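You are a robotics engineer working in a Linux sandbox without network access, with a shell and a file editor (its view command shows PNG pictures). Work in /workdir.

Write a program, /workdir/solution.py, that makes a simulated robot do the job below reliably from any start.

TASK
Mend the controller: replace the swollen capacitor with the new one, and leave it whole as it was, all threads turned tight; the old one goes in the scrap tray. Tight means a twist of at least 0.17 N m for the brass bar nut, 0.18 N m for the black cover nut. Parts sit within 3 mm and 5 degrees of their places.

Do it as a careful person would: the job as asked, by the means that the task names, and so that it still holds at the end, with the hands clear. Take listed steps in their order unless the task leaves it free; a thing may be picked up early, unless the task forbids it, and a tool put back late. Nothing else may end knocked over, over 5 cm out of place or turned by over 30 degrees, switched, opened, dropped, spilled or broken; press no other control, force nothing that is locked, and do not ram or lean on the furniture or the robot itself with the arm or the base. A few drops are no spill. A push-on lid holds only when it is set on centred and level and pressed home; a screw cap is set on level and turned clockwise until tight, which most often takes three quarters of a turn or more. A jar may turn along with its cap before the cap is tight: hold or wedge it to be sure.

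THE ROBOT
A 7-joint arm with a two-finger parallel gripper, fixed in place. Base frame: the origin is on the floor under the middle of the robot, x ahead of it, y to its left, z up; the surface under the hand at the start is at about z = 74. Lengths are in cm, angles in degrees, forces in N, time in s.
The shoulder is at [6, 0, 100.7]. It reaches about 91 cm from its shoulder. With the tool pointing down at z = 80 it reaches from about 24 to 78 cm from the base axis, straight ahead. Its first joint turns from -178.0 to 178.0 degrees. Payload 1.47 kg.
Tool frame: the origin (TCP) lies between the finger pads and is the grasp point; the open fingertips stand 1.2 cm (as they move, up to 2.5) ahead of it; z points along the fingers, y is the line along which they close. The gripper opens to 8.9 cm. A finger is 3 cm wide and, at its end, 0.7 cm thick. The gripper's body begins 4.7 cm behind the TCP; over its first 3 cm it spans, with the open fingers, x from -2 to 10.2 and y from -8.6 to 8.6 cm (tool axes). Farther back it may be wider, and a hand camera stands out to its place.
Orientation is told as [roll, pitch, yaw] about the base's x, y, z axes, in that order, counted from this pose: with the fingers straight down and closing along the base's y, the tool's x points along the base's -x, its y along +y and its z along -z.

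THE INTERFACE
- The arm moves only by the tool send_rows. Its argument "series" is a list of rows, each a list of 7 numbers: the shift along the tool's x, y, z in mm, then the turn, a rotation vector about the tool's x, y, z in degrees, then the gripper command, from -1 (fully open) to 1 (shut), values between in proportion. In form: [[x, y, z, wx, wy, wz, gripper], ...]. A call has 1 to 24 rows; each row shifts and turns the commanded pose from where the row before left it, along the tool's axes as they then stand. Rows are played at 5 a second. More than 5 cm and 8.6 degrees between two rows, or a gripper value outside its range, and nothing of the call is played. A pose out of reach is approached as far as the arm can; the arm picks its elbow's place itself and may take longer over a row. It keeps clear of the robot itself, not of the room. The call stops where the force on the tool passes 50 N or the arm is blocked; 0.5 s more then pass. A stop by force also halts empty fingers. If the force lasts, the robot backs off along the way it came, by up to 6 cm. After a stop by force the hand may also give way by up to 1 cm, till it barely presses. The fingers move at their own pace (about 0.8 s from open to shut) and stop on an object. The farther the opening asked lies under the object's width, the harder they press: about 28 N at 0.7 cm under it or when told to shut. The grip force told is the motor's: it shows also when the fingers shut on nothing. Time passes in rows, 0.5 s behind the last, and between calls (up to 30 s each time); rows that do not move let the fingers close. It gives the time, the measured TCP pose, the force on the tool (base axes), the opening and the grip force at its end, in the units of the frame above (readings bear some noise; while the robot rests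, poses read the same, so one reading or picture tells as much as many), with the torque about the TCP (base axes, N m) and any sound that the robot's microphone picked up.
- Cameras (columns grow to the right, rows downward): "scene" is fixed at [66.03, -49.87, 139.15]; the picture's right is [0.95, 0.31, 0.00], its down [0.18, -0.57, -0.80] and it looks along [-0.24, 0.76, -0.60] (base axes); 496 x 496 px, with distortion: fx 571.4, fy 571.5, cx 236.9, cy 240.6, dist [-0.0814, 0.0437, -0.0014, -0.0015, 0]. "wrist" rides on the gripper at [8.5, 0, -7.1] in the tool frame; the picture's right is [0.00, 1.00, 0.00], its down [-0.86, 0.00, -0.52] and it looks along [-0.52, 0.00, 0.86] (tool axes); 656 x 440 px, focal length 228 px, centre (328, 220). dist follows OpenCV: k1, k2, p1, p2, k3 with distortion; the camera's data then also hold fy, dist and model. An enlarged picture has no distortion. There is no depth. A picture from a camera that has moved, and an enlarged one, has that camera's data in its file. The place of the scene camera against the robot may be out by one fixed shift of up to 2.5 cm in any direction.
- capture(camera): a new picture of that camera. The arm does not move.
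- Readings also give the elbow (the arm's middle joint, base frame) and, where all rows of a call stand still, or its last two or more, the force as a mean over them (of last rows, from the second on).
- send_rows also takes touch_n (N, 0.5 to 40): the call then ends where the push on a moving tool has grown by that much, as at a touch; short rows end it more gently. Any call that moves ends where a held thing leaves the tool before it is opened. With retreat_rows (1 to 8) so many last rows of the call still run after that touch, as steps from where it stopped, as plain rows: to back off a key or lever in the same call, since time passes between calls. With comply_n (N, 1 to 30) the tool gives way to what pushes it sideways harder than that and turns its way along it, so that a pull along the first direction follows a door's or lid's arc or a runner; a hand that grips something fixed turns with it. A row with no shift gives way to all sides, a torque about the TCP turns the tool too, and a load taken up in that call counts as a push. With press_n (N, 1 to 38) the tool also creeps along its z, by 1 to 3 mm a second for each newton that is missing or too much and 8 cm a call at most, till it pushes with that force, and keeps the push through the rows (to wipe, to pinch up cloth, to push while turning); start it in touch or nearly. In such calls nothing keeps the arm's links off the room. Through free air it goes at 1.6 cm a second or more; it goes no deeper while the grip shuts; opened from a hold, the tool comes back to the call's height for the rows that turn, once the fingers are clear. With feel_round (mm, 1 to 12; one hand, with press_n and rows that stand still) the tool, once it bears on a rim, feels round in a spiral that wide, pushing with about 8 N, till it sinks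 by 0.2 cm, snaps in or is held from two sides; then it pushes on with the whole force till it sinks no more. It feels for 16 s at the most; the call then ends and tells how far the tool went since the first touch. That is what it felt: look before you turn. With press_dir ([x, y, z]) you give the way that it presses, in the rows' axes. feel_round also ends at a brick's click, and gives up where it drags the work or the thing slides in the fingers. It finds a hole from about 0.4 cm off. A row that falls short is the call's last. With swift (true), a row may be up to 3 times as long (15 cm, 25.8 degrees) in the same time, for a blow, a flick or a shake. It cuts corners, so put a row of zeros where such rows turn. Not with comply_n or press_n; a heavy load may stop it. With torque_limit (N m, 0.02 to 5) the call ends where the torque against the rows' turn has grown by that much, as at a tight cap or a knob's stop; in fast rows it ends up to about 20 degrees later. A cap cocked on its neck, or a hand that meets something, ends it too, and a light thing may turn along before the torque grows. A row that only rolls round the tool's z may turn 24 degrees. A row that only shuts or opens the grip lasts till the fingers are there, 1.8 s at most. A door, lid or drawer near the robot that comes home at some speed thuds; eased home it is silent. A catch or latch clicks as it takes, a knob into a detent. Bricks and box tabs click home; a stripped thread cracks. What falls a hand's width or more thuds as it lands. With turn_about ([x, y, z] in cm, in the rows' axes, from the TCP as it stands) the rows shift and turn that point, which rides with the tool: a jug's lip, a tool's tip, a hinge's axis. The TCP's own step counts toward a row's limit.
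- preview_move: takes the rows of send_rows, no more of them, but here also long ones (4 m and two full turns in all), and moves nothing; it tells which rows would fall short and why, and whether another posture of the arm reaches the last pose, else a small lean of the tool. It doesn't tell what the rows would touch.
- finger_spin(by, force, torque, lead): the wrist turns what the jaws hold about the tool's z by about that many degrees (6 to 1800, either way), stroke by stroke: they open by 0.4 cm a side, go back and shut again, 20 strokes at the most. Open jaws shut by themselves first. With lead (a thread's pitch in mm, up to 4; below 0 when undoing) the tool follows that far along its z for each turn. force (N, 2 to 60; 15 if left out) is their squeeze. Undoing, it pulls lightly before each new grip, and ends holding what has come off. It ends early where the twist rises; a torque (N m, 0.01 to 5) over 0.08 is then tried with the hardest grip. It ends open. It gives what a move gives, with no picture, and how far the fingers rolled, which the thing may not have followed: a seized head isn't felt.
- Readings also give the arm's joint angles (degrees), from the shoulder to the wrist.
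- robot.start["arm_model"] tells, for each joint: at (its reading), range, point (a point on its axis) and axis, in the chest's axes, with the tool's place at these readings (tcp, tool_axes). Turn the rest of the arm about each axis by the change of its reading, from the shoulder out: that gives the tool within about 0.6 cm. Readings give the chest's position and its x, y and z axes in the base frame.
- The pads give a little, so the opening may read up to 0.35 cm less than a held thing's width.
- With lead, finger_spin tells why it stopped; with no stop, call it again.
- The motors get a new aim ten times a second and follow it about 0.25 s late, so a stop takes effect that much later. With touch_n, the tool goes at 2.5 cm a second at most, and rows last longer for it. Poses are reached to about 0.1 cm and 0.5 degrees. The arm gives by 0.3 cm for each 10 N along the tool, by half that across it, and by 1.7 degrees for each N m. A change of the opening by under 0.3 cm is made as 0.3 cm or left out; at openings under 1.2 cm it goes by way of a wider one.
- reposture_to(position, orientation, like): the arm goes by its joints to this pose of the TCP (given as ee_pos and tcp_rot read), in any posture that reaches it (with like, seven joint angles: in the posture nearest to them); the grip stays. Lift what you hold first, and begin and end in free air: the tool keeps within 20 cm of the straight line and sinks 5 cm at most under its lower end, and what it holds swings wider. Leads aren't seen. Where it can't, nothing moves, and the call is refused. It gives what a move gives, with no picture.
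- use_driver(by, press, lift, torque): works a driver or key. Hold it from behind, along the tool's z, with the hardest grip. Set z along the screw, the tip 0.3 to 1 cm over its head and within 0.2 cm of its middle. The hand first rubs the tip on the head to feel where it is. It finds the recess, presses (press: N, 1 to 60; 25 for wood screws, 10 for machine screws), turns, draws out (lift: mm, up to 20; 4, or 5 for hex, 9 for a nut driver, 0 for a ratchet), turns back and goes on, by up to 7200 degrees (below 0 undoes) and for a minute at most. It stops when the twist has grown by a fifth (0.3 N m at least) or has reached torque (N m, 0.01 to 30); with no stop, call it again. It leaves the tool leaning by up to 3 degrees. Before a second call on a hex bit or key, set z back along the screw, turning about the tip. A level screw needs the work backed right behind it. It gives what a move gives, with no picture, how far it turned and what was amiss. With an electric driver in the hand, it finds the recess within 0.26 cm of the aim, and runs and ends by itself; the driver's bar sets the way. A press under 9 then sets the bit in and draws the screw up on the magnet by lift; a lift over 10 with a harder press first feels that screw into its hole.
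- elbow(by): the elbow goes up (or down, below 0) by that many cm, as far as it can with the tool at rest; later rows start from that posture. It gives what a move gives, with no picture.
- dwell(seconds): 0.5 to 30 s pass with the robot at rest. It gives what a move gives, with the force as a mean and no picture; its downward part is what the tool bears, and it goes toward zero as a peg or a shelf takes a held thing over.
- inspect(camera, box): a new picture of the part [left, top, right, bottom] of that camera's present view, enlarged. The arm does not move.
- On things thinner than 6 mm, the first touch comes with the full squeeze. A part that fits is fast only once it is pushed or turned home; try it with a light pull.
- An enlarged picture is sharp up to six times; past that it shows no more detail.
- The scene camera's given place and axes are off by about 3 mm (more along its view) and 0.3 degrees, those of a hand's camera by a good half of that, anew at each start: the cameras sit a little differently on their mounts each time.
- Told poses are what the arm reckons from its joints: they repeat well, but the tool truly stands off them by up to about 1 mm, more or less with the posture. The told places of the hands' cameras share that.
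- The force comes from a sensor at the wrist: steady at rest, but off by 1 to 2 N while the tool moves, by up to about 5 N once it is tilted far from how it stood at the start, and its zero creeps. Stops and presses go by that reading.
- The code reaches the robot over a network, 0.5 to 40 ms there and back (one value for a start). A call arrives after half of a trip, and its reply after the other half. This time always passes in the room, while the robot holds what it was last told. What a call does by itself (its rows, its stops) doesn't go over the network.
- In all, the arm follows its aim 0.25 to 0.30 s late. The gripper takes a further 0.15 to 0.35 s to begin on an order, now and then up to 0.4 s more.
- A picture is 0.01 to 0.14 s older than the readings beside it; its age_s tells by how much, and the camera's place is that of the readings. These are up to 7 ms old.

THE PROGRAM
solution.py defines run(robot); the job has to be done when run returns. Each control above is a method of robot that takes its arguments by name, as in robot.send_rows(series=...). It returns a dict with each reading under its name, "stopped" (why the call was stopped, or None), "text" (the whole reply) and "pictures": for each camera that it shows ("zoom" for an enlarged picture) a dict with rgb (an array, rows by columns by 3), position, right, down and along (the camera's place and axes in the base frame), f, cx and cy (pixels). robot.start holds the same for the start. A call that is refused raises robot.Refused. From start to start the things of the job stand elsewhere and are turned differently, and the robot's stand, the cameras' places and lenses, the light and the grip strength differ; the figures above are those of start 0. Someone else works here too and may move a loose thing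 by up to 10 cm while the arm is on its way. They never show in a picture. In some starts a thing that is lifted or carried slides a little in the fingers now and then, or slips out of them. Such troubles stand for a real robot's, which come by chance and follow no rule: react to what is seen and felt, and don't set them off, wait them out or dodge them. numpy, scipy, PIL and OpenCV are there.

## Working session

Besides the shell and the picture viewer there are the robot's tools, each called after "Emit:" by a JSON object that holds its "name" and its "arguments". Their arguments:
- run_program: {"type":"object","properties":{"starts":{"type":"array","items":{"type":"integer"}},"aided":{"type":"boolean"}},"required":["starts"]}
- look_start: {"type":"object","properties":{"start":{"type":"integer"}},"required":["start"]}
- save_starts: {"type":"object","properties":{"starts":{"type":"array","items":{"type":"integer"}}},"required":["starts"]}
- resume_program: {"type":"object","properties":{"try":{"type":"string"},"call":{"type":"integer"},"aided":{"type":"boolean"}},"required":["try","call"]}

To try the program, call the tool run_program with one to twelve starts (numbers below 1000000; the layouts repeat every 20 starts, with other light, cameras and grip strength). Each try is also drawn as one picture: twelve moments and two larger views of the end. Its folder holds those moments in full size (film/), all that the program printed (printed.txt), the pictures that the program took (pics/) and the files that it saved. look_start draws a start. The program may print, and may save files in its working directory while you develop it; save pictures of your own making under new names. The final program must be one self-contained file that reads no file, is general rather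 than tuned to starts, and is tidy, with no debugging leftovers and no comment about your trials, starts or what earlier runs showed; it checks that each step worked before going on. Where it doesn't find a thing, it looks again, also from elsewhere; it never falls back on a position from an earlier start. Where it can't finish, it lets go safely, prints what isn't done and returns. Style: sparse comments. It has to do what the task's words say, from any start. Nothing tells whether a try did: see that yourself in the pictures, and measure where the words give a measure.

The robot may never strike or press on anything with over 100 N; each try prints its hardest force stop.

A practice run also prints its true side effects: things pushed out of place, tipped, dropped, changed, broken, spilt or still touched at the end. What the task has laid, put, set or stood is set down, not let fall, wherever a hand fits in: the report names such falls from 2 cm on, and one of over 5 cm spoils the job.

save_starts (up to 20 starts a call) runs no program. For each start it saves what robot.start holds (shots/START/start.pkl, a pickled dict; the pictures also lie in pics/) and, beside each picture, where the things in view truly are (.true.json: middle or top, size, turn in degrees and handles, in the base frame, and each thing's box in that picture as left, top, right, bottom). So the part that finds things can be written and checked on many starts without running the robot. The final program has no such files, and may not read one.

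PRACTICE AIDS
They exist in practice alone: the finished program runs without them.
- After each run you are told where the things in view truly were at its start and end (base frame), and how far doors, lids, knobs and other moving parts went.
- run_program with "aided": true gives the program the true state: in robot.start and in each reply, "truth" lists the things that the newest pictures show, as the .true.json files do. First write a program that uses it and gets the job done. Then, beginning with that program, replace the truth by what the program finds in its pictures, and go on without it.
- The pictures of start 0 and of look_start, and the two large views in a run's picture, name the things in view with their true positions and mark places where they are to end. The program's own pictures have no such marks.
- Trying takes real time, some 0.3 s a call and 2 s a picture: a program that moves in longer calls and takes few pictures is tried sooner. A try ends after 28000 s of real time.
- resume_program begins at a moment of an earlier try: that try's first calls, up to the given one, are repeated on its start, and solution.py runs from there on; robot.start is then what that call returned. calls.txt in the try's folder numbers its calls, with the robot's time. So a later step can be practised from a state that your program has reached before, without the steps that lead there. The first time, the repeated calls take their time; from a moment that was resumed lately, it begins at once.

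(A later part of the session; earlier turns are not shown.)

```bash
cd /workdir && ls dev runs && wc -l dev/[a-h]_*.py && cat dev/a_head.py dev/b_arm.py dev/c_shape.py
```

```text
dev:
__pycache__
a_head.py
b_arm.py
ba.pkl
ba.py
c_shape.py
clean.py
collect.py
d_parts.py
e_view.py
ed.py
ex1.py
ex_flip.py
ex_settle.py
f_hand.py
g_eye.py
gb.py
h_job.py
lg.sh
lib0.py
lib1.py
mk.sh
models.py
mont.py
old
pm.py
rect.py
rv.py
vd.py
x_drop.py
xb.py
z_dev.py

runs:
002_start0
003_start0
004_start0
005_start0
006_start0
007_start0
008_start0
009_start0
010_start0
011_start0
012_start0
013_start0
014_start0
015_start1
015_start15
016_start1
017_start1
018_start1
019_start15
020_start10
020_start11
020_start12
020_start13
020_start2
020_start3
020_start4
020_start5
020_start6
020_start7
020_start8
020_start9
021_start6
022_start0
022_start10
023_start0
023_start5
024_start101
024_start102
024_start103
024_start104
024_start106
024_start107
024_start108
024_start109
024_start110
024_start112
024_start114
024_start117
025_start101
025_start102
025_start103
025_start106
025_start108
025_start109
026_start101
026_start102
026_start103
026_start104
026_start106
026_start107
026_start109
026_start112
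027_start102
027_start103
027_start104
027_start106
027_start107
027_start110
027_start114
027_start117
  110 dev/a_head.py
   98 dev/b_arm.py
   86 dev/c_shape.py
  194 dev/d_parts.py
  155 dev/e_view.py
  109 dev/f_hand.py
  154 dev/g_eye.py
  240 dev/h_job.py
 1146 total
"""Replaces the swollen capacitor of the controller and closes the controller again.

Lengths are in cm and angles in degrees. Poses are 4 x 4 matrices in the robot's base frame.
"""
from contextlib import suppress
from functools import cached_property, partial

import cv2
import numpy as np
from scipy import ndimage
from scipy.spatial.transform import Rotation

UP = np.array([0.0, 0.0, 1.0])
TOOL_DOWN = np.diag([-1.0, 1.0, -1.0, 1.0])
SHOULDER = np.array([6.0, 0.0, 100.7])
LONGEST_SPAN = 63.6
FULL_OPENING = 8.9
BOARD_HEIGHT = 74.9
OUTLOOK_HEIGHT = 106.0
CLEARANCE = 1.5
THREAD_LEAD = 0.1
THREAD_LENGTH = 0.65
LEAST_THREAD_TURN = 1300
MOST_THREAD_TURN = 3600
TIGHT = 0.22
GOOD_SUPPORT = 0.35
NUDGES = 0.2 * np.array([(0, 0, 0), (1, 0, 0), (-1, 0, 0), (0, 1, 0), (0, -1, 0)])

# Ranges of hue, saturation and brightness.
COLOURS = {
    'yellow': ((30, 64), (0.42, 1), (0.1, 1)),
    'brass': ((30, 90), (0.2, 1), (0.05, 1)),
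    'red': ((345, 365), (0.45, 1), (0.1, 1)),
    'orange': ((4, 24), (0.55, 1), (0.15, 1)),
    'black': ((0, 360), (0, 0.23), (0, 0.46)),
    'pale': ((0, 360), (0, 0.24), (0.25, 1)),
    'blue': ((195, 230), (0.2, 0.65), (0.15, 1)),
}


class Trouble(Exception):
    """A step did not work and may be tried again."""


def pose(xyz=(0, 0, 0), yaw=0.0, rotvec=None):
    matrix = np.eye(4)
    matrix[:3, :3] = Rotation.from_rotvec((0, 0, yaw) if rotvec is None else rotvec, degrees=True).as_matrix()
    matrix[:3, 3] = xyz
    return matrix


def inverse(matrix):
    return np.linalg.inv(matrix)


def apply(matrix, points):
    return np.asarray(points, float) @ matrix[:3, :3].T + matrix[:3, 3]


def shifted(matrix, by):
    return pose(by) @ matrix


def turned(matrix, rotvec):
    """Turns a pose about its own origin by a rotation vector in base axes."""
    return pose(matrix[:3, 3], rotvec=rotvec) @ shifted(matrix, -matrix[:3, 3])


def tipped(angle):
    return pose(rotvec=(0, angle, 0))


def at_height(matrix, z):
    return shifted(matrix, (0, 0, z - matrix[2, 3]))


def rotvec_of(matrix):
    return Rotation.from_matrix(matrix[:3, :3]).as_rotvec(degrees=True)


def yaw_of(matrix):
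    return np.degrees(np.arctan2(-matrix[0, 1], matrix[1, 1]))


def tilt_of(matrix):
    return np.degrees(np.arccos(np.clip(matrix[2, 2], -1, 1)))


def distance(a, b):
    return np.linalg.norm(a[:3, 3] - b[:3, 3])


def wrap(angle, period=360.0):
    return (angle + period / 2) % period - period / 2


def unit(vectors):
    return vectors / np.maximum(np.linalg.norm(vectors, axis=-1, keepdims=True), 1e-9)


def lattice(x, y, z=(0,)):
    return np.stack(np.meshgrid(x, y, z, indexing='ij'), -1).reshape(-1, 3).astype(float)


def steps(radius, step):
    return step * np.arange(-round(radius / step), round(radius / step) + 1)


def pointing_down(xyz, yaw):
    return pose(xyz, yaw) @ TOOL_DOWN


def forearm_span(tool):
    """The least distance from the shoulder to the wrist's bend at this pose."""
    x, y, z = apply(inverse(tool), SHOULDER)
    return np.hypot(np.hypot(x, y) - 7.6, z + 24.7)


def within_reach(tool):
    while forearm_span(tool) > LONGEST_SPAN:
        tool = shifted(tool, 0.1 * unit((SHOULDER - tool[:3, 3]) * (1, 1, 0)))
    return tool


def bearing(place):
    x, y, _ = place[:3, 3] - SHOULDER
    return np.degrees(np.arctan2(y, x))


def wrist_at(tool):
    """The last joint's angle with the arm in its plain posture."""
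    return wrap(bearing(tool) - yaw_of(tool) - 180)


class Arm:
    """Turns goal poses into rows."""

    def __init__(self, robot):
        self.robot = robot
        self.read(robot.start)
        self.opening = self.width

    def read(self, reply):
        turn = Rotation.from_euler('xyz', reply['tcp_rot'], degrees=True).as_rotvec(degrees=True)
        self.tool = pose(reply['ee_pos'], rotvec=turn) @ TOOL_DOWN
        self.width, self.joints = reply['grip_width'], reply['joint angles']
        self.twist, self.text = reply['ft_torque'][2], reply.get('text') or ''
        return not reply.get('stopped')

    def row(self, change=np.eye(4)):
        command = np.clip(1 - 2 * self.opening / FULL_OPENING, -1, 1)
        return [float(value) for value in (*change[:3, 3] * 10, *rotvec_of(change), command)]

    def play(self, rows, **options):
        """Sends the rows and tells whether all of them were played."""
        return all(self.read(self.robot.send_rows(series=rows[first:first + 24], **options))
                   for first in range(0, len(rows), 24))

    def turn_to(self, goal):
        """The change of yaw that gets to the goal without passing the last joint's stop."""
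        turn = wrap(yaw_of(goal) - yaw_of(self.tool))
        return turn + 360 * round((self.joints[6] - wrist_at(goal) - turn) / 360)

    def path(self, goal, step):
        start = self.tool
        turn, shift = self.turn_to(goal), goal[:3, 3] - start[:3, 3]
        lean = rotvec_of(pose(yaw=-turn) @ goal @ inverse(start))
        count = int(max(np.linalg.norm(shift) / step, (abs(turn) + np.linalg.norm(lean)) / 8.4)) + 1
        return [within_reach(shifted(turned(turned(start, share * lean), share * turn * UP), share * shift))
                for share in np.arange(1, count + 1) / count]

    def go(self, goal, step=3.0, **options):
        poses = [self.tool, *self.path(goal, step)]
        return self.play([self.row(inverse(a) @ b) for a, b in zip(poses, poses[1:])], **options)

    def feel(self, goal, force, step=0.15):
        """Goes toward the goal; a touch counts once it is felt twice at one spot. Tells whether the way was free."""
        touched = None
        for _ in range(8):
            if self.go(goal, step, touch_n=force):
                return True
            if touched is not None and distance(touched, self.tool) < 0.15:
                break
            touched, step = self.tool, 0.15
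        return False

    def roll_rows(self, by, lead=0.0):
        count = int(abs(by) / 23) + 1
        return [self.row(pose((0, 0, lead * by / 360 / count), by / count))] * count

    def roll(self, by, lead=0.0, **options):
        return self.play(self.roll_rows(by, lead), **options)

    def grip(self, opening):
        self.opening = opening
        self.play([self.row()])

    def rest(self, seconds=0.5):
        self.read(self.robot.dwell(seconds=seconds))

    def untwist(self, yaw):
        """Brings a twisted arm into its plain posture, with the tool pointing down at that yaw."""
        if abs(self.joints[2]) > 15:
            goal = pointing_down(self.tool[:3, 3], yaw)
            like = [float(angle) for angle in (bearing(goal), 0, 0, 100, 0, 80, wrist_at(goal))]
            with suppress(self.robot.Refused):
                self.read(self.robot.reposture_to(
                    position=goal[:3, 3].tolist(), orientation=[0, 0, float(wrap(yaw))], like=like))


class Solid:
    """A prism over a convex outline, with samples of its edges and of its surface."""

    def __init__(self, corners, heights, frame=np.eye(4), colour=None, drawn=True):
        corners = np.c_[corners, np.zeros(len(corners))]
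        sides = np.roll(corners, -1, 0) - corners
        outward = unit(np.cross(sides, UP))
        normals = np.vstack([outward, -UP, UP])
        self.normals = normals @ frame[:3, :3].T
        self.limits = np.r_[(outward * corners).sum(1), -heights[0], heights[1]] + self.normals @ frame[:3, 3]
        self.corners = apply(frame, np.concatenate([corners + z * UP for z in heights]))
        self.colour, self.drawn, self.flat = colour, drawn, heights[0] == heights[1]

        ends = np.r_[0, np.cumsum(np.linalg.norm(sides, axis=1))]
        count = int(14 * np.sqrt(ends[-1]))
        stations = (np.arange(count) + 0.5) * ends[-1] / count
        side = np.searchsorted(ends, stations) - 1
        along = unit(sides)[side]
        ring = corners[side] + (stations - ends[side])[:, None] * along
        levels = np.linspace(*heights, int(np.ptp(heights) * count / ends[-1]) + 2)[1:-1]
        # An edge sample holds a point, the edge's direction and two normals. It shows if just one faces the eye.
        edges = [np.stack([ring + z * UP, along, along, -along], 1) for z in set(heights)]
        edges += [np.stack([corners + z * UP, 0 * corners + UP, outward, np.roll(outward, 1, 0)], 1) for z in levels]
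        self.edges = np.concatenate(edges) @ frame[:3, :3].T
        self.edges[:, 0] += frame[:3, 3]
        inner = (ring + 0.3 * (corners.mean(0) - ring))[::2]
        skin = [inner + z * UP for z in set(heights)] + [ring[::2] + z * UP for z in levels[1::3]]
        self.skin = apply(frame, np.concatenate(skin))

    def entry(self, starts, ways):
        """The share of each way after which it enters the solid, or infinity."""
        rates = ways @ self.normals.T + 1e-12
        shares = (self.limits - 0.02 - starts @ self.normals.T) / rates
        first = np.where(rates < 0, shares, 0).max(1).clip(0)
        last = np.where(rates > 0, shares, 1).min(1).clip(None, 1)
        return np.where(first < last, first, np.inf)


def block(x, y, z, **options):
    (x0, x1), (y0, y1) = sorted(x), sorted(y)
    return Solid([(x0, y0), (x1, y0), (x1, y1), (x0, y1)], z, **options)


def drum(radius, z, centre=(0, 0), **options):
    angles = np.linspace(0, 2 * np.pi, 48, endpoint=False)
    return Solid(centre + radius * np.c_[np.cos(angles), np.sin(angles)], z, **options)


def first_hit(bodies, starts, ends):
    """How far along each line the first of the bodies, given as (solids, pose), is met."""
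    starts, ends = np.broadcast_arrays(starts, ends)
    shares = np.full(len(starts), np.inf)
    for solids, place in bodies:
        local, ways = apply(inverse(place), starts), (ends - starts) @ place[:3, :3]
        for solid in solids:
            shares = np.minimum(shares, solid.entry(local, ways))
    return shares


def surface(solids):
    return np.concatenate([points for solid in solids for points in (solid.corners, solid.edges[:, 0])])


class Relief:
    """The heights of bodies seen from above, widened by a margin."""

    def __init__(self, bodies, margin):
        heights = np.full((1600, 1600), BOARD_HEIGHT, np.float32)
        hulls = [apply(place, solid.corners) for solids, place in bodies for solid in solids if not solid.flat]
        for hull in sorted(hulls, key=lambda corners: corners[:, 2].max()):
            cv2.fillConvexPoly(heights, cv2.convexHull(self.cells(hull)), hull[:, 2].max())
        self.heights = cv2.dilate(heights, np.ones([2 * round(8 * margin) + 1] * 2, np.uint8))

    @staticmethod
    def cells(points):
        return np.rint(8 * points[..., :2] + 800).astype(np.int32).clip(0, 1599)

    def depths(self, points):
        cells = self.cells(points)
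        return self.heights[cells[..., 1], cells[..., 0]] - points[..., 2]

    def settle(self, points, place):
        """Raises or lowers a body until it just rests on the relief."""
        return shifted(place, self.depths(apply(place, points)).max() * UP)
```

```bash
cd /workdir && cat dev/d_parts.py dev/e_view.py
```

```text
def nut_solids(radius, height, colour):
    top = height / 2
    return [drum(radius - 0.09, (top, top)), drum(0.32, (top, top)), drum(0.8, (-top, 0.5 - top)),
            drum(0.4, (-top, -top)), drum(radius, (0.62 - top, top - 0.15), colour=colour),
            drum(radius - 0.09, (0.5 - top, top), colour=colour, drawn=False)]


def capacitor_solids():
    along_y = pose(rotvec=(-90, 0, 0))
    cups = [drum(0.62, (4.4, 4.9), (x, 0), frame=along_y, colour='black') for x in (-1.1, 1.1)]
    return [*cups, block((-1.2, 1.2), (4.9, 5.7), (0, 0), drawn=False),
            drum(2.26, (-4.4, 4.4), frame=along_y), drum(2.26, (-2, 2), frame=along_y, colour='pale')]


def walls(x, y, thickness, height):
    return [wall for side in (-1, 1) for wall in (
        block((-x, x), (side * y, side * (y - thickness)), (0, height), drawn=False),
        block((side * x, side * (x - thickness)), (-y, y), (0, height), drawn=False))]


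def chassis_solids():
    plate = (-11.6, 11.6), (-8.6, 8.6)
    solids = [block(*plate, (0, 0.52), drawn=False), block(*plate, (0.52, 0.52), colour='pale'),
              block((-9.35, -4.65), (4.35, 6.3), (0.5, 4.6)), block((-8.4, -5.6), (3.5, 7.1), (0.5, 4), drawn=False),
              block((4.6, 9.47), (3.05, 6.55), (0.5, 4.7), colour='black'), block((5.05, 9.13), (4.35, 6.25), (4.7, 4.7)),
              block((5.04, 9.84), (-6.62, -4.62), (0.5, 1.9)), block((1.1, 3), (-3.58, 0.58), (0.5, 2.3)),
              block((-9.07, -8.63), (-2.7, -0.3), (0.5, 3.9)), *walls(10.7, 7.7, 0.3, 2.0)]
    for centre, shoulder, top in ((5.5, 0), 9.3, 10.37), ((-2.2, -5.7), 5.5, 6.67), ((-2.2, 2.7), 5.5, 6.67):
        solids += [drum(0.48, (0.5, shoulder), centre, drawn=False), drum(0.29, (shoulder, top), centre)]
    return solids


def cover_solids():
    return [block((-11, 11), (-8, 8), (0, 9), drawn=False), block((-11, 11), (-8, 8), (9, 9), colour='pale'),
            block((-7.49, 1.49), (-6.48, -3.12), (9, 9), colour='yellow'), drum(0.45, (9, 9), (5.5, 0)),
            block((-5, 1), (-0.7, 0.7), (9, 11.2), drawn=False)]


def bar_solids():
    return [block((-1.1, 1.1), (-5.51, 5.51), (-1, -0.71), colour='red'),
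            block((-0.6, 0.6), (-1.5, 1.5), (-0.7, 0.95), colour='red', drawn=False),
            block((-0.58, 0.58), (-1.48, 1.48), (0.95, 0.95)),
            drum(0.4, (-0.71, -0.71), (0, -4.2)), drum(0.4, (-0.71, -0.71), (0, 4.2))]


def tray_solids():
    return [block((-7.93, 7.93), (-4.92, 4.92), (3.35, 3.35)), *walls(7.9, 4.9, 0.3, 3.35),
            block((-7.6, 7.6), (-4.6, 4.6), (0, 0.4), colour='orange', drawn=False)]


def cradle_solids():
    return [block((x - 0.4, x + 0.4), (y - 0.3, y + 0.3), (-2.6, 0.5)) for x in (-2.8, 2.8) for y in (-2.8, 2.8)]


def leaflet_solids():
    """Steps that take in the room in which the leaflet leans, behind the controller."""
    return [block((-25, 40), (12.5 + 0.55 * z, 45), (0, z + 5)) for z in range(0, 25, 5)]


def finger_solids(opening):
    tip = np.interp(opening, [0, 2.4, 3.2, 4.5, 6, 7.5, 8.9], [2.45, 2.53, 2.5, 2.36, 2.14, 1.76, 1.25])
    layers = [(1.31, -0.03, 0.09, 4, 0.28), (1.58, 0.09, 0.71, 4, 0.29), (1.28, 0.71, 1.18, 4, 1.73), (1.7, 0.3, 2.6, 7, 3.3)]
    return [block((-x, x), (side * (opening / 2 + inner), side * (opening / 2 + outer)), (tip - back, tip - front),
                  drawn=back == 4) for side in (-1, 1) for x, inner, outer, back, front in layers]


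def hand_points(opening):
    palm = lattice(np.linspace(-2, 10.2, 26), np.linspace(-8.6, 8.6, 36), [-4.7])
    knuckles = lattice((-1.5, 0, 1.5), (-opening / 2 - 2.6, opening / 2 + 2.6), [-1])
    links = np.linspace(knuckles, lattice((-1.5, 0, 1.5), (-7.4, 7.4), [-4.7]), 6)
    return np.vstack([surface(finger_solids(opening))[::2], *links, palm])


class Part:
    """A thing of the job, which is seated, held, parked or astray.

    It can lie at several attitudes, turned about its y axis. For each, symmetry tells the turn about the vertical
    after which it is the same. Grasps count from its foot, the seat and the parking spot from the chassis.
    """

    def __init__(self, name, solids, seat=None, parking=None, grasps=(), symmetry=None, good_match=0.42):
        self.name, self.solids, self.seat, self.parking, self.good_match = name, solids, seat, parking, good_match
        self.grasps, self.symmetry = grasps, symmetry or {0: 360}
        self.attitudes, self.points = list(self.symmetry), surface(solids)
        self.size = np.linalg.norm(self.points[:, :2], axis=1).max()
        self.fine_step, self.coarse_step = 0.14 + 0.012 * self.size, 0.18 + 0.05 * self.size
        self.place, self.state = None, 'parked' if seat is None else 'seated'

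    @property
    def attitude(self):
        return min(self.attitudes, key=lambda angle: tilt_of(self.place @ tipped(-angle)))

    @property
    def yaws(self):
        return range(0, 360, self.symmetry[self.attitude])

    @property
    def foot(self):
        return self.place @ inverse(self.stance(self.attitude))

    def stance(self, attitude):
        return shifted(tipped(attitude), -apply(tipped(attitude), self.points)[:, 2].min() * UP)

    def lying(self, foot):
        return [foot @ pose(yaw=yaw) @ self.stance(self.attitude) for yaw in self.yaws]

    def all_round(self, spot, attitude):
        stance = self.stance(attitude)
        return [pose(spot, yaw) @ stance for yaw in np.arange(0, self.symmetry[attitude], min(20, 70 / self.size))]

    def put(self, place):
        """Notes the place; a part that is nearly level is taken to be level."""
        self.place = place
        if tilt_of(self.foot) < min(7, 35 / self.size):
            self.place = pose(place[:3, 3], yaw_of(self.foot)) @ tipped(self.attitude)

    def width(self, hold):
        x, y, z = apply(hold, self.points).T
        return 2 * abs(y[(abs(x) < 1.6) & (z < 2.6)]).max(initial=0)


class Nut(Part):
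    def __init__(self, name, solids, seat, parking, stroke):
        grasps = [pointing_down((0, 0, 2.9), yaw) for yaw in (0, 90, 180, 270)]
        super().__init__(name, solids, pose(seat), pose(parking), grasps, {0: 30, 90: 360, 180: 30}, good_match=0.6)
        self.stroke = stroke

    def put(self, place):
        super().put(place @ pose(yaw=np.degrees(np.arctan2(-place[2, 1], -place[2, 0]))))


class Capacitor(Part):
    def __init__(self, name):
        grasps = [pose((0, -0.55, 2.26)) @ tipped(lean) @ pointing_down((0, 0, 1.2), yaw)
                  for lean in steps(24, 3) for yaw in (90, -90)]
        super().__init__(name, capacitor_solids(), pose((-4.05, -1.5, 3.2), -90), None, grasps,
                         dict.fromkeys((0, 90, -30, 30, -60, 60, -90), 360), good_match=0.5)

    def put(self, place):
        super().put(place @ tipped(180 if place[2, 2] < 0 else 0))


class Kit:
    """The things of the job and what is known of their places."""

    def __init__(self):
        self.chassis = Part('chassis', chassis_solids(), pose())
        self.cover = Part('cover', cover_solids(), pose((0, 0, 0.6)), pose((-26, 2, 0)),
                          [pointing_down((-0.7, 0, 11.9), yaw) for yaw in (0, 180)])
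        self.bar = Part('clamp bar', bar_solids(), pose((-2.2, -1.5, 6.55)), pose((-6, -13, 0), 90),
                        [pointing_down((0, 0, 3.15), yaw) for yaw in (90, -90)],
                        {0: 180, 106: 360, -106: 360, 180: 180}, good_match=0.65)
        self.cover_nut = Nut('cover nut', nut_solids(1.6, 2.0, 'black'), (5.5, 0, 10.6), (15.5, -1.5, 0), 240)
        self.bar_nut = Nut('bar nut', nut_solids(1.25, 1.7, 'brass'), (-2.2, -5.7, 6.7), (5, -12.5, 0), 84)
        self.old, self.new = Capacitor('swollen capacitor'), Capacitor('new capacitor')
        self.new.state = 'parked'
        self.tray = Part('scrap tray', tray_solids(), symmetry={0: 180})
        self.cradle, self.leaflet = Part('cradle', cradle_solids()), Part('leaflet', leaflet_solids())
        self.parts = list(vars(self).values())

    @property
    def controller(self):
        """The part that shows where the controller stands."""
        return self.cover if self.cover.state == 'seated' else self.chassis

    def heading(self, part):
        """The yaw along the bench."""
        return bearing(part.place) - 90 if self.chassis.place is None else yaw_of(self.chassis.place)

    def seat(self, part):
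        return self.chassis.place @ part.seat

    def note(self, part, place):
        part.put(place)
        if part is self.controller:
            chassis = pose((*place[:2, 3], BOARD_HEIGHT), yaw_of(place))
            for other in self.parts:
                if other.state == 'seated':
                    other.place = chassis @ other.seat

    def bodies(self, *without):
        return [(part.solids, part.place) for part in self.parts if part.place is not None and part not in without]

    def has_room(self, part, points):
        """Tells for each point whether it lies over the bench and outside the other things."""
        if self.leaflet.place is None:
            return np.full(len(points), True)
        over_bench = np.all(abs(apply(inverse(self.leaflet.place), points)[:, :2] + (0, 4)) < (44, 18), axis=1)
        return over_bench & np.isinf(first_hit(self.bodies(part), points, points))

    def relief(self, *without, margin=0.0):
        return Relief(self.bodies(*without), margin)


class View:
    """A picture with its camera, and the bodies that are known to stand in its way."""

    def __init__(self, picture, correction=(0, 0, 0), gains=1.0, screens=()):
        self.lens = np.array([[picture['f'], 0, picture['cx'] - 0.5],
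                              [0, picture.get('fy', picture['f']), picture['cy'] - 0.5], [0, 0, 1]])
        self.rgb = np.ascontiguousarray(picture['rgb'], np.uint8)
        if picture.get('dist') is not None:
            self.rgb = cv2.undistort(self.rgb, self.lens, np.asarray(picture['dist'], float))
        self.eye = np.add(picture['position'], correction)
        self.axes = np.array([picture['right'], picture['down'], picture['along']])
        self.size, self.gains, self.screens = np.array(self.rgb.shape[1::-1]), gains, screens
        self.tone = np.sqrt(self.rgb.astype(np.float32) + 4)

    def project(self, points):
        pixels = (points - self.eye) @ (self.lens @ self.axes).T
        return pixels[..., :2] / np.maximum(pixels[..., 2:], 1e-3)

    def pixel_size(self, point):
        return max((point - self.eye) @ self.axes[2], 1) / self.lens[0, 0]

    def lookup(self, image, points, *layers):
        pixels = np.rint(self.project(points)).astype(int)
        return image[(pixels[..., 1].clip(0, image.shape[0] - 1), pixels[..., 0].clip(0, image.shape[1] - 1), *layers)]

    def frames(self, points):
        pixels = self.project(points)
        return np.all((pixels > 3) & (pixels < self.size - 4), axis=1)

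    def shows(self, points, body):
        in_front = (points - self.eye) @ self.axes[2] < 1.02 * self.lookup(self.screen_depths, points)
        return self.frames(points) & in_front & np.isinf(first_hit([body], points, self.eye))

    @cached_property
    def screen_depths(self):
        columns, rows = (np.arange(2, length, 4) for length in self.size)
        ends = self.eye + 200 * lattice(columns, rows, [1]) @ inverse(self.lens @ self.axes).T
        return np.kron(200 * first_hit(self.screens, self.eye, ends).reshape(len(columns), -1).T, np.ones((4, 4)))

    @cached_property
    def colours(self):
        """One mask for each of the named colours."""
        hsv = cv2.cvtColor(cv2.blur(np.float32(self.rgb * self.gains / 255).clip(0, 1), (3, 3)), cv2.COLOR_RGB2HSV)
        return np.dstack([((hsv[..., 0] - hue[0]) % 360 <= hue[1] - hue[0])
                          & (cv2.inRange(hsv, (0, saturation[0], value[0]), (361, saturation[1], value[1])) > 0)
                          for hue, saturation, value in COLOURS.values()])

    @cached_property
    def distances(self):
        """For eight directions, each pixel's distance from the nearest edge that runs that way."""
        tone = cv2.GaussianBlur(self.tone, (0, 0), 0.9)
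        slopes = np.stack([cv2.Sobel(tone, -1, 1, 0), cv2.Sobel(tone, -1, 0, 1)])
        dx, dy = np.take_along_axis(slopes, np.hypot(*slopes).argmax(2)[None, ..., None], 3)[..., 0]
        edges = cv2.Canny(np.int16(100 * dx), np.int16(100 * dy), 110, 200, L2gradient=True) > 0
        angles = np.degrees(np.arctan2(dy, dx))
        return np.dstack([cv2.distanceTransform(np.uint8(~edges | (abs(wrap(angles - angle, 180)) > 20)), cv2.DIST_L2, 3)
                          for angle in np.arange(8) * 22.5])

    def outline(self, solids, place):
        """The visible edge samples of a body, and the directions across them."""
        edges = np.concatenate([solid.edges for solid in solids if solid.drawn]) @ place[:3, :3].T
        edges[:, 0] += place[:3, 3]
        edges = edges[np.einsum('nij,nj->ni', edges[:, 2:], self.eye - edges[:, 0]).prod(1) <= 0]
        edges = edges[self.shows(edges[:, 0], (solids, place))]
        return edges[:, 0], unit(np.cross(edges[:, 1], self.eye - edges[:, 0]))

    def coloured(self, colour, points):
        return self.lookup(self.colours, points, list(COLOURS).index(colour))

    def patches(self, colour, radius, height, relief):
        """The spots on the relief over which a patch of that colour and size stands out, the clearest first."""
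        line = steps(95, 0.5)
        ground = lattice(line, line)
        ground[:, 2] = relief.depths(ground)
        points = ground + height * UP
        mask = (self.frames(points) & self.coloured(colour, points)).reshape(len(line), -1).astype(np.float32)
        contrast = ndimage.gaussian_filter(mask, radius) - ndimage.gaussian_filter(mask, 3 * radius)
        peaks = np.flatnonzero((contrast == ndimage.maximum_filter(contrast, 7)) & (contrast > 0.08))
        return ground[peaks[np.argsort(-contrast.flat[peaks])]]

    def colour_hits(self, solids, place, shifts):
        """For each visible sample of a body's surface and each shift, whether it has its due colour."""
        for solid in [solid for solid in solids if solid.colour]:
            points = apply(place, solid.skin[::3])
            yield from self.coloured(solid.colour, points[self.shows(points, (solids, place)), None] + shifts)

    def edge_hits(self, solids, place, shifts, tolerance, stride):
        """For each visible sample of a body's edges and each shift, how well it meets an edge of the picture."""
        points, across = (samples[::stride] for samples in self.outline(solids, place))
        normals = self.project(points + 0.01 * across) - self.project(points)
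        layers = np.rint(np.degrees(np.arctan2(normals[:, 1], normals[:, 0])) / 22.5).astype(int) % 8
        distances = self.lookup(self.distances, points[:, None] + shifts, layers[:, None])
        return np.exp(-0.5 * (distances / np.hypot(0.8, tolerance / self.pixel_size(place[:3, 3]))) ** 2)

    def edges_across(self, points, across, reach):
        """Offsets and strengths of the picture's edges along short lines across the samples."""
        pixel = self.pixel_size(points.mean(0))
        step = max(reach / 14, 0.6 * pixel)
        offsets = step * np.arange(-16, 17)
        along = unit(np.cross(across, self.eye - points))
        tone = cv2.GaussianBlur(self.tone, (0, 0), max(0.6, 0.5 * step / pixel))
        lines = points[:, None] + offsets[:, None] * across[:, None]
        profile = sum(cv2.remap(tone, self.project(lines + 1.5 * k * step * along[:, None]).astype(np.float32), None,
                                cv2.INTER_LINEAR, borderMode=cv2.BORDER_REPLICATE) for k in (-1, 0, 1)) / 3
        slope = np.linalg.norm(profile[:, 2:] - profile[:, :-2], axis=2)
        before, here, after = slope[:, :-2], slope[:, 1:-1], slope[:, 2:]
        peak = (here > before) & (here >= after)
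        fine = 0.5 * (after - before) / np.maximum(2 * here - before - after, 1e-6)
        return offsets[2:-2] + step * fine * peak, peak * here ** 2 / (here ** 2 + 0.6), pixel


def refine(solids, place, views, spread, frame=None, reach=0.5):
    """Fits a body's edges to the pictures. Spread tells how far it may shift and turn in the frame's axes."""
    frame = pose(place[:3, 3]) if frame is None else frame
    relative, state = inverse(frame) @ place, np.zeros(6)
    stiffness, support = np.diag(1 / np.square(spread)), 0.0
    for width in np.geomspace(reach / 2, 0.025, 7):
        slopes, offsets, strengths, widths = [], [], [], []
        for view in views:
            points, across = view.outline(solids, place)
            if len(points) < 12:
                continue
            offset, strength, pixel = view.edges_across(points, across, 3 * width)
            arms, across = apply(inverse(frame), points) - state[:3], across @ frame[:3, :3]
            slopes.append(np.c_[across, np.radians(np.cross(arms, across))])
            offsets.append(offset)
            strengths.append(strength)
            widths.append(np.full(len(points), np.hypot(width, 0.6 * pixel)))
        if not slopes:
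            return place, 0.0
        slopes, offsets, strengths, widths = map(np.concatenate, (slopes, offsets, strengths, widths))
        offsets += (slopes @ state)[:, None]
        for _ in range(5):
            votes = strengths * np.exp(-0.5 * ((offsets - (slopes @ state)[:, None]) / widths[:, None]) ** 2)
            weights = votes.max(1) / (3 * widths) ** 2
            targets = (votes ** 2 * offsets).sum(1) / ((votes ** 2).sum(1) + 1e-30)
            state = np.linalg.solve(slopes.T * weights @ slopes + stiffness, slopes.T @ (weights * targets))
        place, support = frame @ pose(state[:3], rotvec=state[3:]) @ relative, votes.max(1).mean()
    return place, support


def search(solids, guesses, views, radius, step, heights=(0,)):
    """Slides each guess about and returns (match, place) for its best spot, the best first."""
    shifts, found = lattice(steps(radius, step), steps(radius, step), heights), []
    stride = 3 if radius else 1
    for guess in guesses:
        hits = [hit for view in views for hit in view.colour_hits(solids, guess, shifts)]
        colour = sum(hits, np.zeros(len(shifts))) / max(len(hits), 5)
        likely = np.argsort(-colour)[:np.sum(colour > max(0.2, 0.7 * colour.max())).clip(1, 800)]
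        hits = np.vstack([view.edge_hits(solids, guess, shifts[likely], 0.6 * step, stride) for view in views])
        match = np.sqrt(colour[likely]) * hits.sum(0) / max(len(hits), 80 * len(views) / stride)
        found.append((match.max(), shifted(guess, shifts[likely[match.argmax()]])))
    return sorted(found, key=lambda entry: -entry[0])
```

```bash
cd /workdir && cat dev/f_hand.py dev/g_eye.py
```

```text
class Hand(Arm):
    """Moves about the kit and carries its parts. The hold is the load's pose in the tool's frame."""

    def __init__(self, robot, kit):
        super().__init__(robot)
        self.kit, self.failures = kit, []
        self.load, self.hold, self.held_width = None, None, 0.0

    def play(self, rows, **options):
        played, part = super().play(rows, **options), self.load
        if part and ('left the tool' in self.text or self.width < self.held_width - 0.6):
            self.release('astray')
            part.place = self.kit.relief(part).settle(part.points, part.place)
            raise Trouble(f'the {part.name} slipped out')
        return played

    def glide(self, goal, force=10):
        if not self.feel(goal, force, step=1.0):
            raise Trouble('the hand met something')

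    def travel(self, goal, opening=FULL_OPENING):
        """Goes to the goal, or as near above it as is clear, passing just over the things on the way."""
        opening = 0.0 if self.load else opening
        points = np.vstack([hand_points(self.width),
                            apply(self.hold, self.load.points) if self.load else hand_points(opening)])
        relief = self.kit.relief(self.load, margin=1)
        floors = [relief.settle(points, tool)[2, 3] + CLEARANCE for tool in (self.tool, *self.path(goal, 1.0))]
        end = max(floors[-1], goal[2, 3])
        cruise = max(*floors, end, min(self.tool[2, 3], BOARD_HEIGHT + 17))
        if self.tool[2, 3] < max(floors) - 0.3:
            self.glide(at_height(self.tool, max(floors)))
        if not self.go(at_height(goal, cruise)):
            raise Trouble('the arm was stopped on its way')
        if opening != self.opening:
            self.grip(opening)
        if end < cruise - 0.3:
            self.glide(at_height(goal, end))

    def strains(self, tools, part, opening):
        """How awkward each pose is, by crowding, reach, the last joint's stop, lean and the turn to get there."""
        relief, points = self.kit.relief(part), hand_points(opening)
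        return np.array([150 * np.sqrt(max(0, relief.depths(apply(tool, points)).max() + 0.2))
                         + 200 * max(0, forearm_span(tool) - LONGEST_SPAN) + max(0, abs(wrist_at(tool)) - 145) ** 2
                         + tilt_of(tool @ TOOL_DOWN) ** 2 / 20 + abs(self.turn_to(tool)) / 200 for tool in tools])

    def best_grasp(self, part, targets):
        """The grasp that suits both ends of the way. A stray part may be taken off its middle, higher or aslant."""
        changes = lattice(steps(0.5, 0.25) * min(part.size, 5), (0, 0.3, 0.6), steps(30, 15))
        grasps, costs = [], []
        for slide, rise, lean in changes if part.state == 'astray' else [(0, 0, 0)]:
            change = pose((slide, 0, 2.5 - rise - abs(lean) / 42)) @ tipped(lean) @ pose((0, 0, -2.5))
            for grasp in [part.foot @ pose(yaw=yaw) @ usual @ change for yaw in part.yaws for usual in part.grasps]:
                grasps.append(grasp)
                costs.append(8 * abs(slide) + 30 * rise + 1000 * (part.width(inverse(grasp) @ part.place) < 1)
                             + 100 * sum(np.linalg.norm((grasp - failed) * (4, 4, 4, 1)) < 1 for failed in self.failures))
        opening = part.width(inverse(part.foot @ part.grasps[0]) @ part.place) + 1.4
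        costs += self.strains(grasps, part, opening)
        best = np.argsort(costs)[:500]
        there = [target @ inverse(part.place) @ grasps[index] for index in best for target in targets]
        return grasps[best[np.argmin(costs[best] + self.strains(there, part, opening).reshape(len(best), -1).min(1))]]

    def best_target(self, targets):
        tools = [target @ inverse(self.hold) for target in targets]
        return targets[self.strains(tools, self.load, self.width + 1.4).argmin()]

    def take(self, part, grasp):
        hold = inverse(grasp) @ part.place
        width = part.width(hold)
        if distance(grasp, within_reach(grasp)) > 0.25:
            raise Trouble(f'the {part.name} is out of reach')
        self.travel(grasp, width + 1.1)
        if not self.feel(grasp, 5, step=0.3):
            self.failures.append(grasp)
            raise Trouble(f'the fingers met something on their way to the {part.name}')
        self.grip(0)
        if not 0.7 * width < self.width < width + 0.4:
            self.grip(width + 1.1)
            raise Trouble(f'the fingers missed the {part.name}')
        self.load, self.hold, self.held_width = part, hold, self.width

    def lower(self, target):
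        """Brings the load straight down on the target and tells whether it came to bear."""
        goal = target @ inverse(self.hold)
        self.go(at_height(goal, self.tool[2, 3]))
        return not (self.feel(shifted(goal, 0.6 * UP), 5, step=0.25) and self.feel(shifted(goal, -0.8 * UP), 3))

    def release(self, state):
        part, self.load = self.load, None
        part.state = state
        part.put(self.tool @ self.hold)
        self.grip(self.held_width + 1)

    def regrip(self, goal):
        self.opening = self.held_width + 0.7
        self.play([self.row(), *self.roll_rows(-self.turn_to(goal))])
        if distance(self.tool, goal) > 0.08:
            self.go(goal, touch_n=6)
        self.grip(0)

    def tug(self):
        """Tells whether the load comes away under a light pull."""
        start = self.tool
        self.feel(shifted(start, 0.9 * UP), 4, step=0.1)
        if self.tool[2, 3] > start[2, 3] + 0.7:
            return True
        self.go(start)
        return False


class Eye:
    """Finds the parts in the pictures."""

    def __init__(self, robot, hand, kit):
        self.robot, self.hand, self.kit = robot, hand, kit
        self.camera, self.camera_tool = View(robot.capture(camera='wrist')['pictures']['wrist']), hand.tool
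        self.mount_error, self.gains = np.zeros(3), 1.0

    def look(self, part=None, around=None, margin=1.5):
        """A picture from the wrist, enlarged around some points, in which other things may hide the part."""
        hand, size = self.hand, self.camera.size
        hand.rest()
        if around is None:
            picture = self.robot.capture(camera='wrist')['pictures']['wrist']
        else:
            points = (around[:, None] + lattice((-margin, margin), (-margin, margin))).reshape(-1, 3)
            pixels = self.camera.project(apply(self.camera_tool @ inverse(hand.tool), points)).clip(0, size)
            half = size / 2 * max(1 / 6, *np.ptp(pixels, axis=0) / size)
            centre = np.clip((pixels.min(0) + pixels.max(0)) / 2, half, size - half)
            box = [int(round(value)) for value in (*centre - half, *centre + half)]
            picture = self.robot.inspect(camera='wrist', box=box)['pictures']['zoom']
        screens = [*self.kit.bodies(part, hand.load), (finger_solids(hand.width), hand.tool)]
        if hand.load not in (None, part):
            screens.append((hand.load.solids, hand.tool @ hand.hold))
        return View(picture, hand.tool[:3, :3] @ self.mount_error, self.gains, screens)

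    def view_of(self, part, height, beyond, side=0, margin=1.5):
        points = apply(part.place, part.points)
        over = pointing_down((*part.place[:2, 3], points[:, 2].max() + height), self.kit.heading(part) + side)
        self.hand.travel(over @ pose((-beyond, 0, 0)))
        return self.look(part, points, margin)

    def calibrate(self):
        """Finds the camera's colour cast and its seat on the mount from the fingers against the grey cover."""
        hand = self.hand
        hand.travel(self.kit.cover.place @ pointing_down((-6, 0, 17.5), 0), 4.5)
        view = self.look(around=apply(hand.tool, lattice((-2, 2), (-3, 3), (-1, 2.5))), margin=0.5)
        view.screens = ()
        seen, support = refine(finger_solids(hand.width), hand.tool, [view], [0.3] * 3 + [0.01] * 3, hand.tool, 0.6)
        if support < 0.25:
            raise Trouble('the fingers did not show against the cover')
        self.mount_error = self.mount_error + (inverse(seen) @ hand.tool)[:3, 3]
        self.gains = 155 / np.percentile(view.rgb, 60, axis=(0, 1))

    def locate(self, part):
        if part.state == 'seated' and part is not self.kit.controller:
            self.locate(self.kit.controller)
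        if part.state == 'astray' or not self.spot(part):
            if part.state == 'parked':
                part.state = 'astray'
            self.seek(part, part.place)
            if not self.spot(part):
                self.seek(part, part.place)

    def spot(self, part):
        """Looks for the part where it should be and notes its exact place."""
        views = [self.view_of(part, 0 if self.hand.load else 4 + 0.55 * part.size, 8.5 - 0.62 * part.size)]
        guesses = [turned(part.place, yaw * UP) for yaw in (0, -3, 3, -6, 6)]
        _, place = search(part.solids, guesses, views, 1.5, part.fine_step)[0]
        place, _ = refine(part.solids, place, views, [1, 1, 0.001, 0.001, 0.001, 3], reach=0.3)
        return self.accept(part, self.match(part, place, views), place)

    def match(self, part, place, views):
        possible = part.state == 'seated' or self.kit.has_room(part, place[None, :3, 3]).all()
        return possible * search(part.solids, [place], views, 0, part.fine_step)[0][0]

    def accept(self, part, match, place):
        if match > part.good_match:
            self.kit.note(part, place)
        return match > part.good_match

    def seek(self, part, near):
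        """Examines one candidate after the other until there is no doubt, or else takes the best of them."""
        last, best = part.place, (0, None)
        for guess in self.scan(part, near):
            best = max(best, self.examine(part, guess), key=lambda entry: entry[0])
            part.place = last
            if best[0] > part.good_match + 0.12:
                break
        if not self.accept(part, *best):
            raise Trouble(f'the {part.name} was not found')

    def scan(self, part, near):
        """Yields candidates seen from high up, first around a likely place and then farther to both sides."""
        if self.kit.leaflet.place is None:
            others = [pose(SHOULDER, swing) @ shifted(near, -SHOULDER) for swing in (25, -25, 50, -50)]
        else:
            others = sorted((self.kit.leaflet.place @ pose((x, -4, 0)) for x in (-26, 0, 24)), key=partial(distance, near))
        for station in near, *others:
            station = at_height(station, BOARD_HEIGHT)
            self.hand.travel(pointing_down((*station[:2, 3], OUTLOOK_HEIGHT), bearing(station) - 90))
            view = self.look(part, station[None, :3, 3], 14 + part.size)
            yield from self.candidates(part, view, station[:3, 3] + lattice(steps(5, 5), steps(5, 5)))[:4]

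    def candidates(self, part, view, spots=()):
        """Places where the picture may show the part, at patches of its colour or at given spots, the best first."""
        mark, relief = [solid for solid in part.solids if solid.colour][-1], self.kit.relief(part)
        centre, radius = mark.corners.mean(0), np.sqrt(np.ptp(mark.corners[:, :2], axis=0).prod()) / 2
        height = apply(part.stance(0), centre)[2]
        patches = view.patches(mark.colour, radius, height, relief)
        found, places = [], []
        for spot in [*patches[self.kit.has_room(part, patches + height * UP)][:8], *spots]:
            spot = spot + relief.depths(spot) * UP
            guesses = [shifted(guess, (spot - apply(guess, centre)) * (1, 1, 0))
                       for attitude in part.attitudes[:2] for guess in part.all_round(spot, attitude)]
            _, place = search(part.solids, guesses, [view], 2.5, part.coarse_step)[0]
            found += search(part.solids, [place], [view], 0, part.coarse_step)
        for match, place in sorted(found, key=lambda entry: -entry[0]):
            if match > 0.2 and all(distance(place, other) > 2 for other in places):
                places.append(place)
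        return places

    def examine(self, part, guess):
        """Looks at a spot from four sides and fits the part there at any height and in any attitude."""
        part.place, height, step = guess, 6 + part.size, part.coarse_step
        sides = [(6, 0), *[(3 - 0.7 * height, side) for side in (0, -90, 180)]]
        views = [self.view_of(part, height, beyond, side, margin=3) for beyond, side in sides]
        spot, radius = part.foot[:3, 3], 1.5 + 0.3 * part.size
        heights = np.arange(BOARD_HEIGHT - 1 - spot[2], self.kit.relief(part, margin=3).depths(spot) + 1, step)

        def fits(guesses, heights):
            return [refine(part.solids, place, views, [1, 1, 1, 15, 15, 15], reach=2 * step)[0]
                    for _, place in search(part.solids, guesses, views, radius, step, heights)[:3]]

        def evidence(place):
            return self.match(part, place, views) ** 3 * sum(len(view.outline(part.solids, place)[0]) for view in views)

        places = [fits(part.all_round(spot, attitude), heights)[0] for attitude in part.attitudes[:2]]
        for pitches in steps(45, 15), (0, 180):
            leaning = [turned(place, pitch * unit(np.cross(place[:3, 1], UP))) @ tipped(roll)
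                       for place in places for pitch in pitches for roll in range(0, 360, 30)]
            places = [max(*places, *fits(leaning, steps(3, step)), key=evidence)]
        return self.match(part, *places, views), *places

    def check_hold(self):
        """Measures how the load has slid and tilted in the fingers."""
        hand, part = self.hand, self.hand.load
        views = [self.look(part, apply(hand.tool @ hand.hold, part.points), 0.7)]
        pads, spread = hand.tool @ pose((0, 0, 1.8)), [0.1 if isinstance(part, Nut) else 0.2, 0.03, 0.4, 0.3, 3, 0.5]
        fits = [refine(part.solids, hand.tool @ shifted(hand.hold, slide * UP), views, spread, pads, 0.4)
                for slide in (0, 0.4, 0.8)]
        place, support = max(fits, key=lambda fit: fit[1])
        if support > GOOD_SUPPORT:
            hand.hold = inverse(hand.tool) @ place

    def stud_seat(self, nut):
        """The nut's seat, centred on the stud's tip as seen from straight above."""
        kit, seat = self.kit, self.kit.seat(nut)
        self.hand.travel(seat @ pointing_down((8.5, 0, 6), 0))
        view = self.look(kit.chassis, seat[None, :3, 3])
        place, support = refine([drum(0.29, (-0.3, -0.3))], seat, [view], [0.3] * 2 + [0.001] * 4, reach=0.2)
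        return place if support > GOOD_SUPPORT else seat
```

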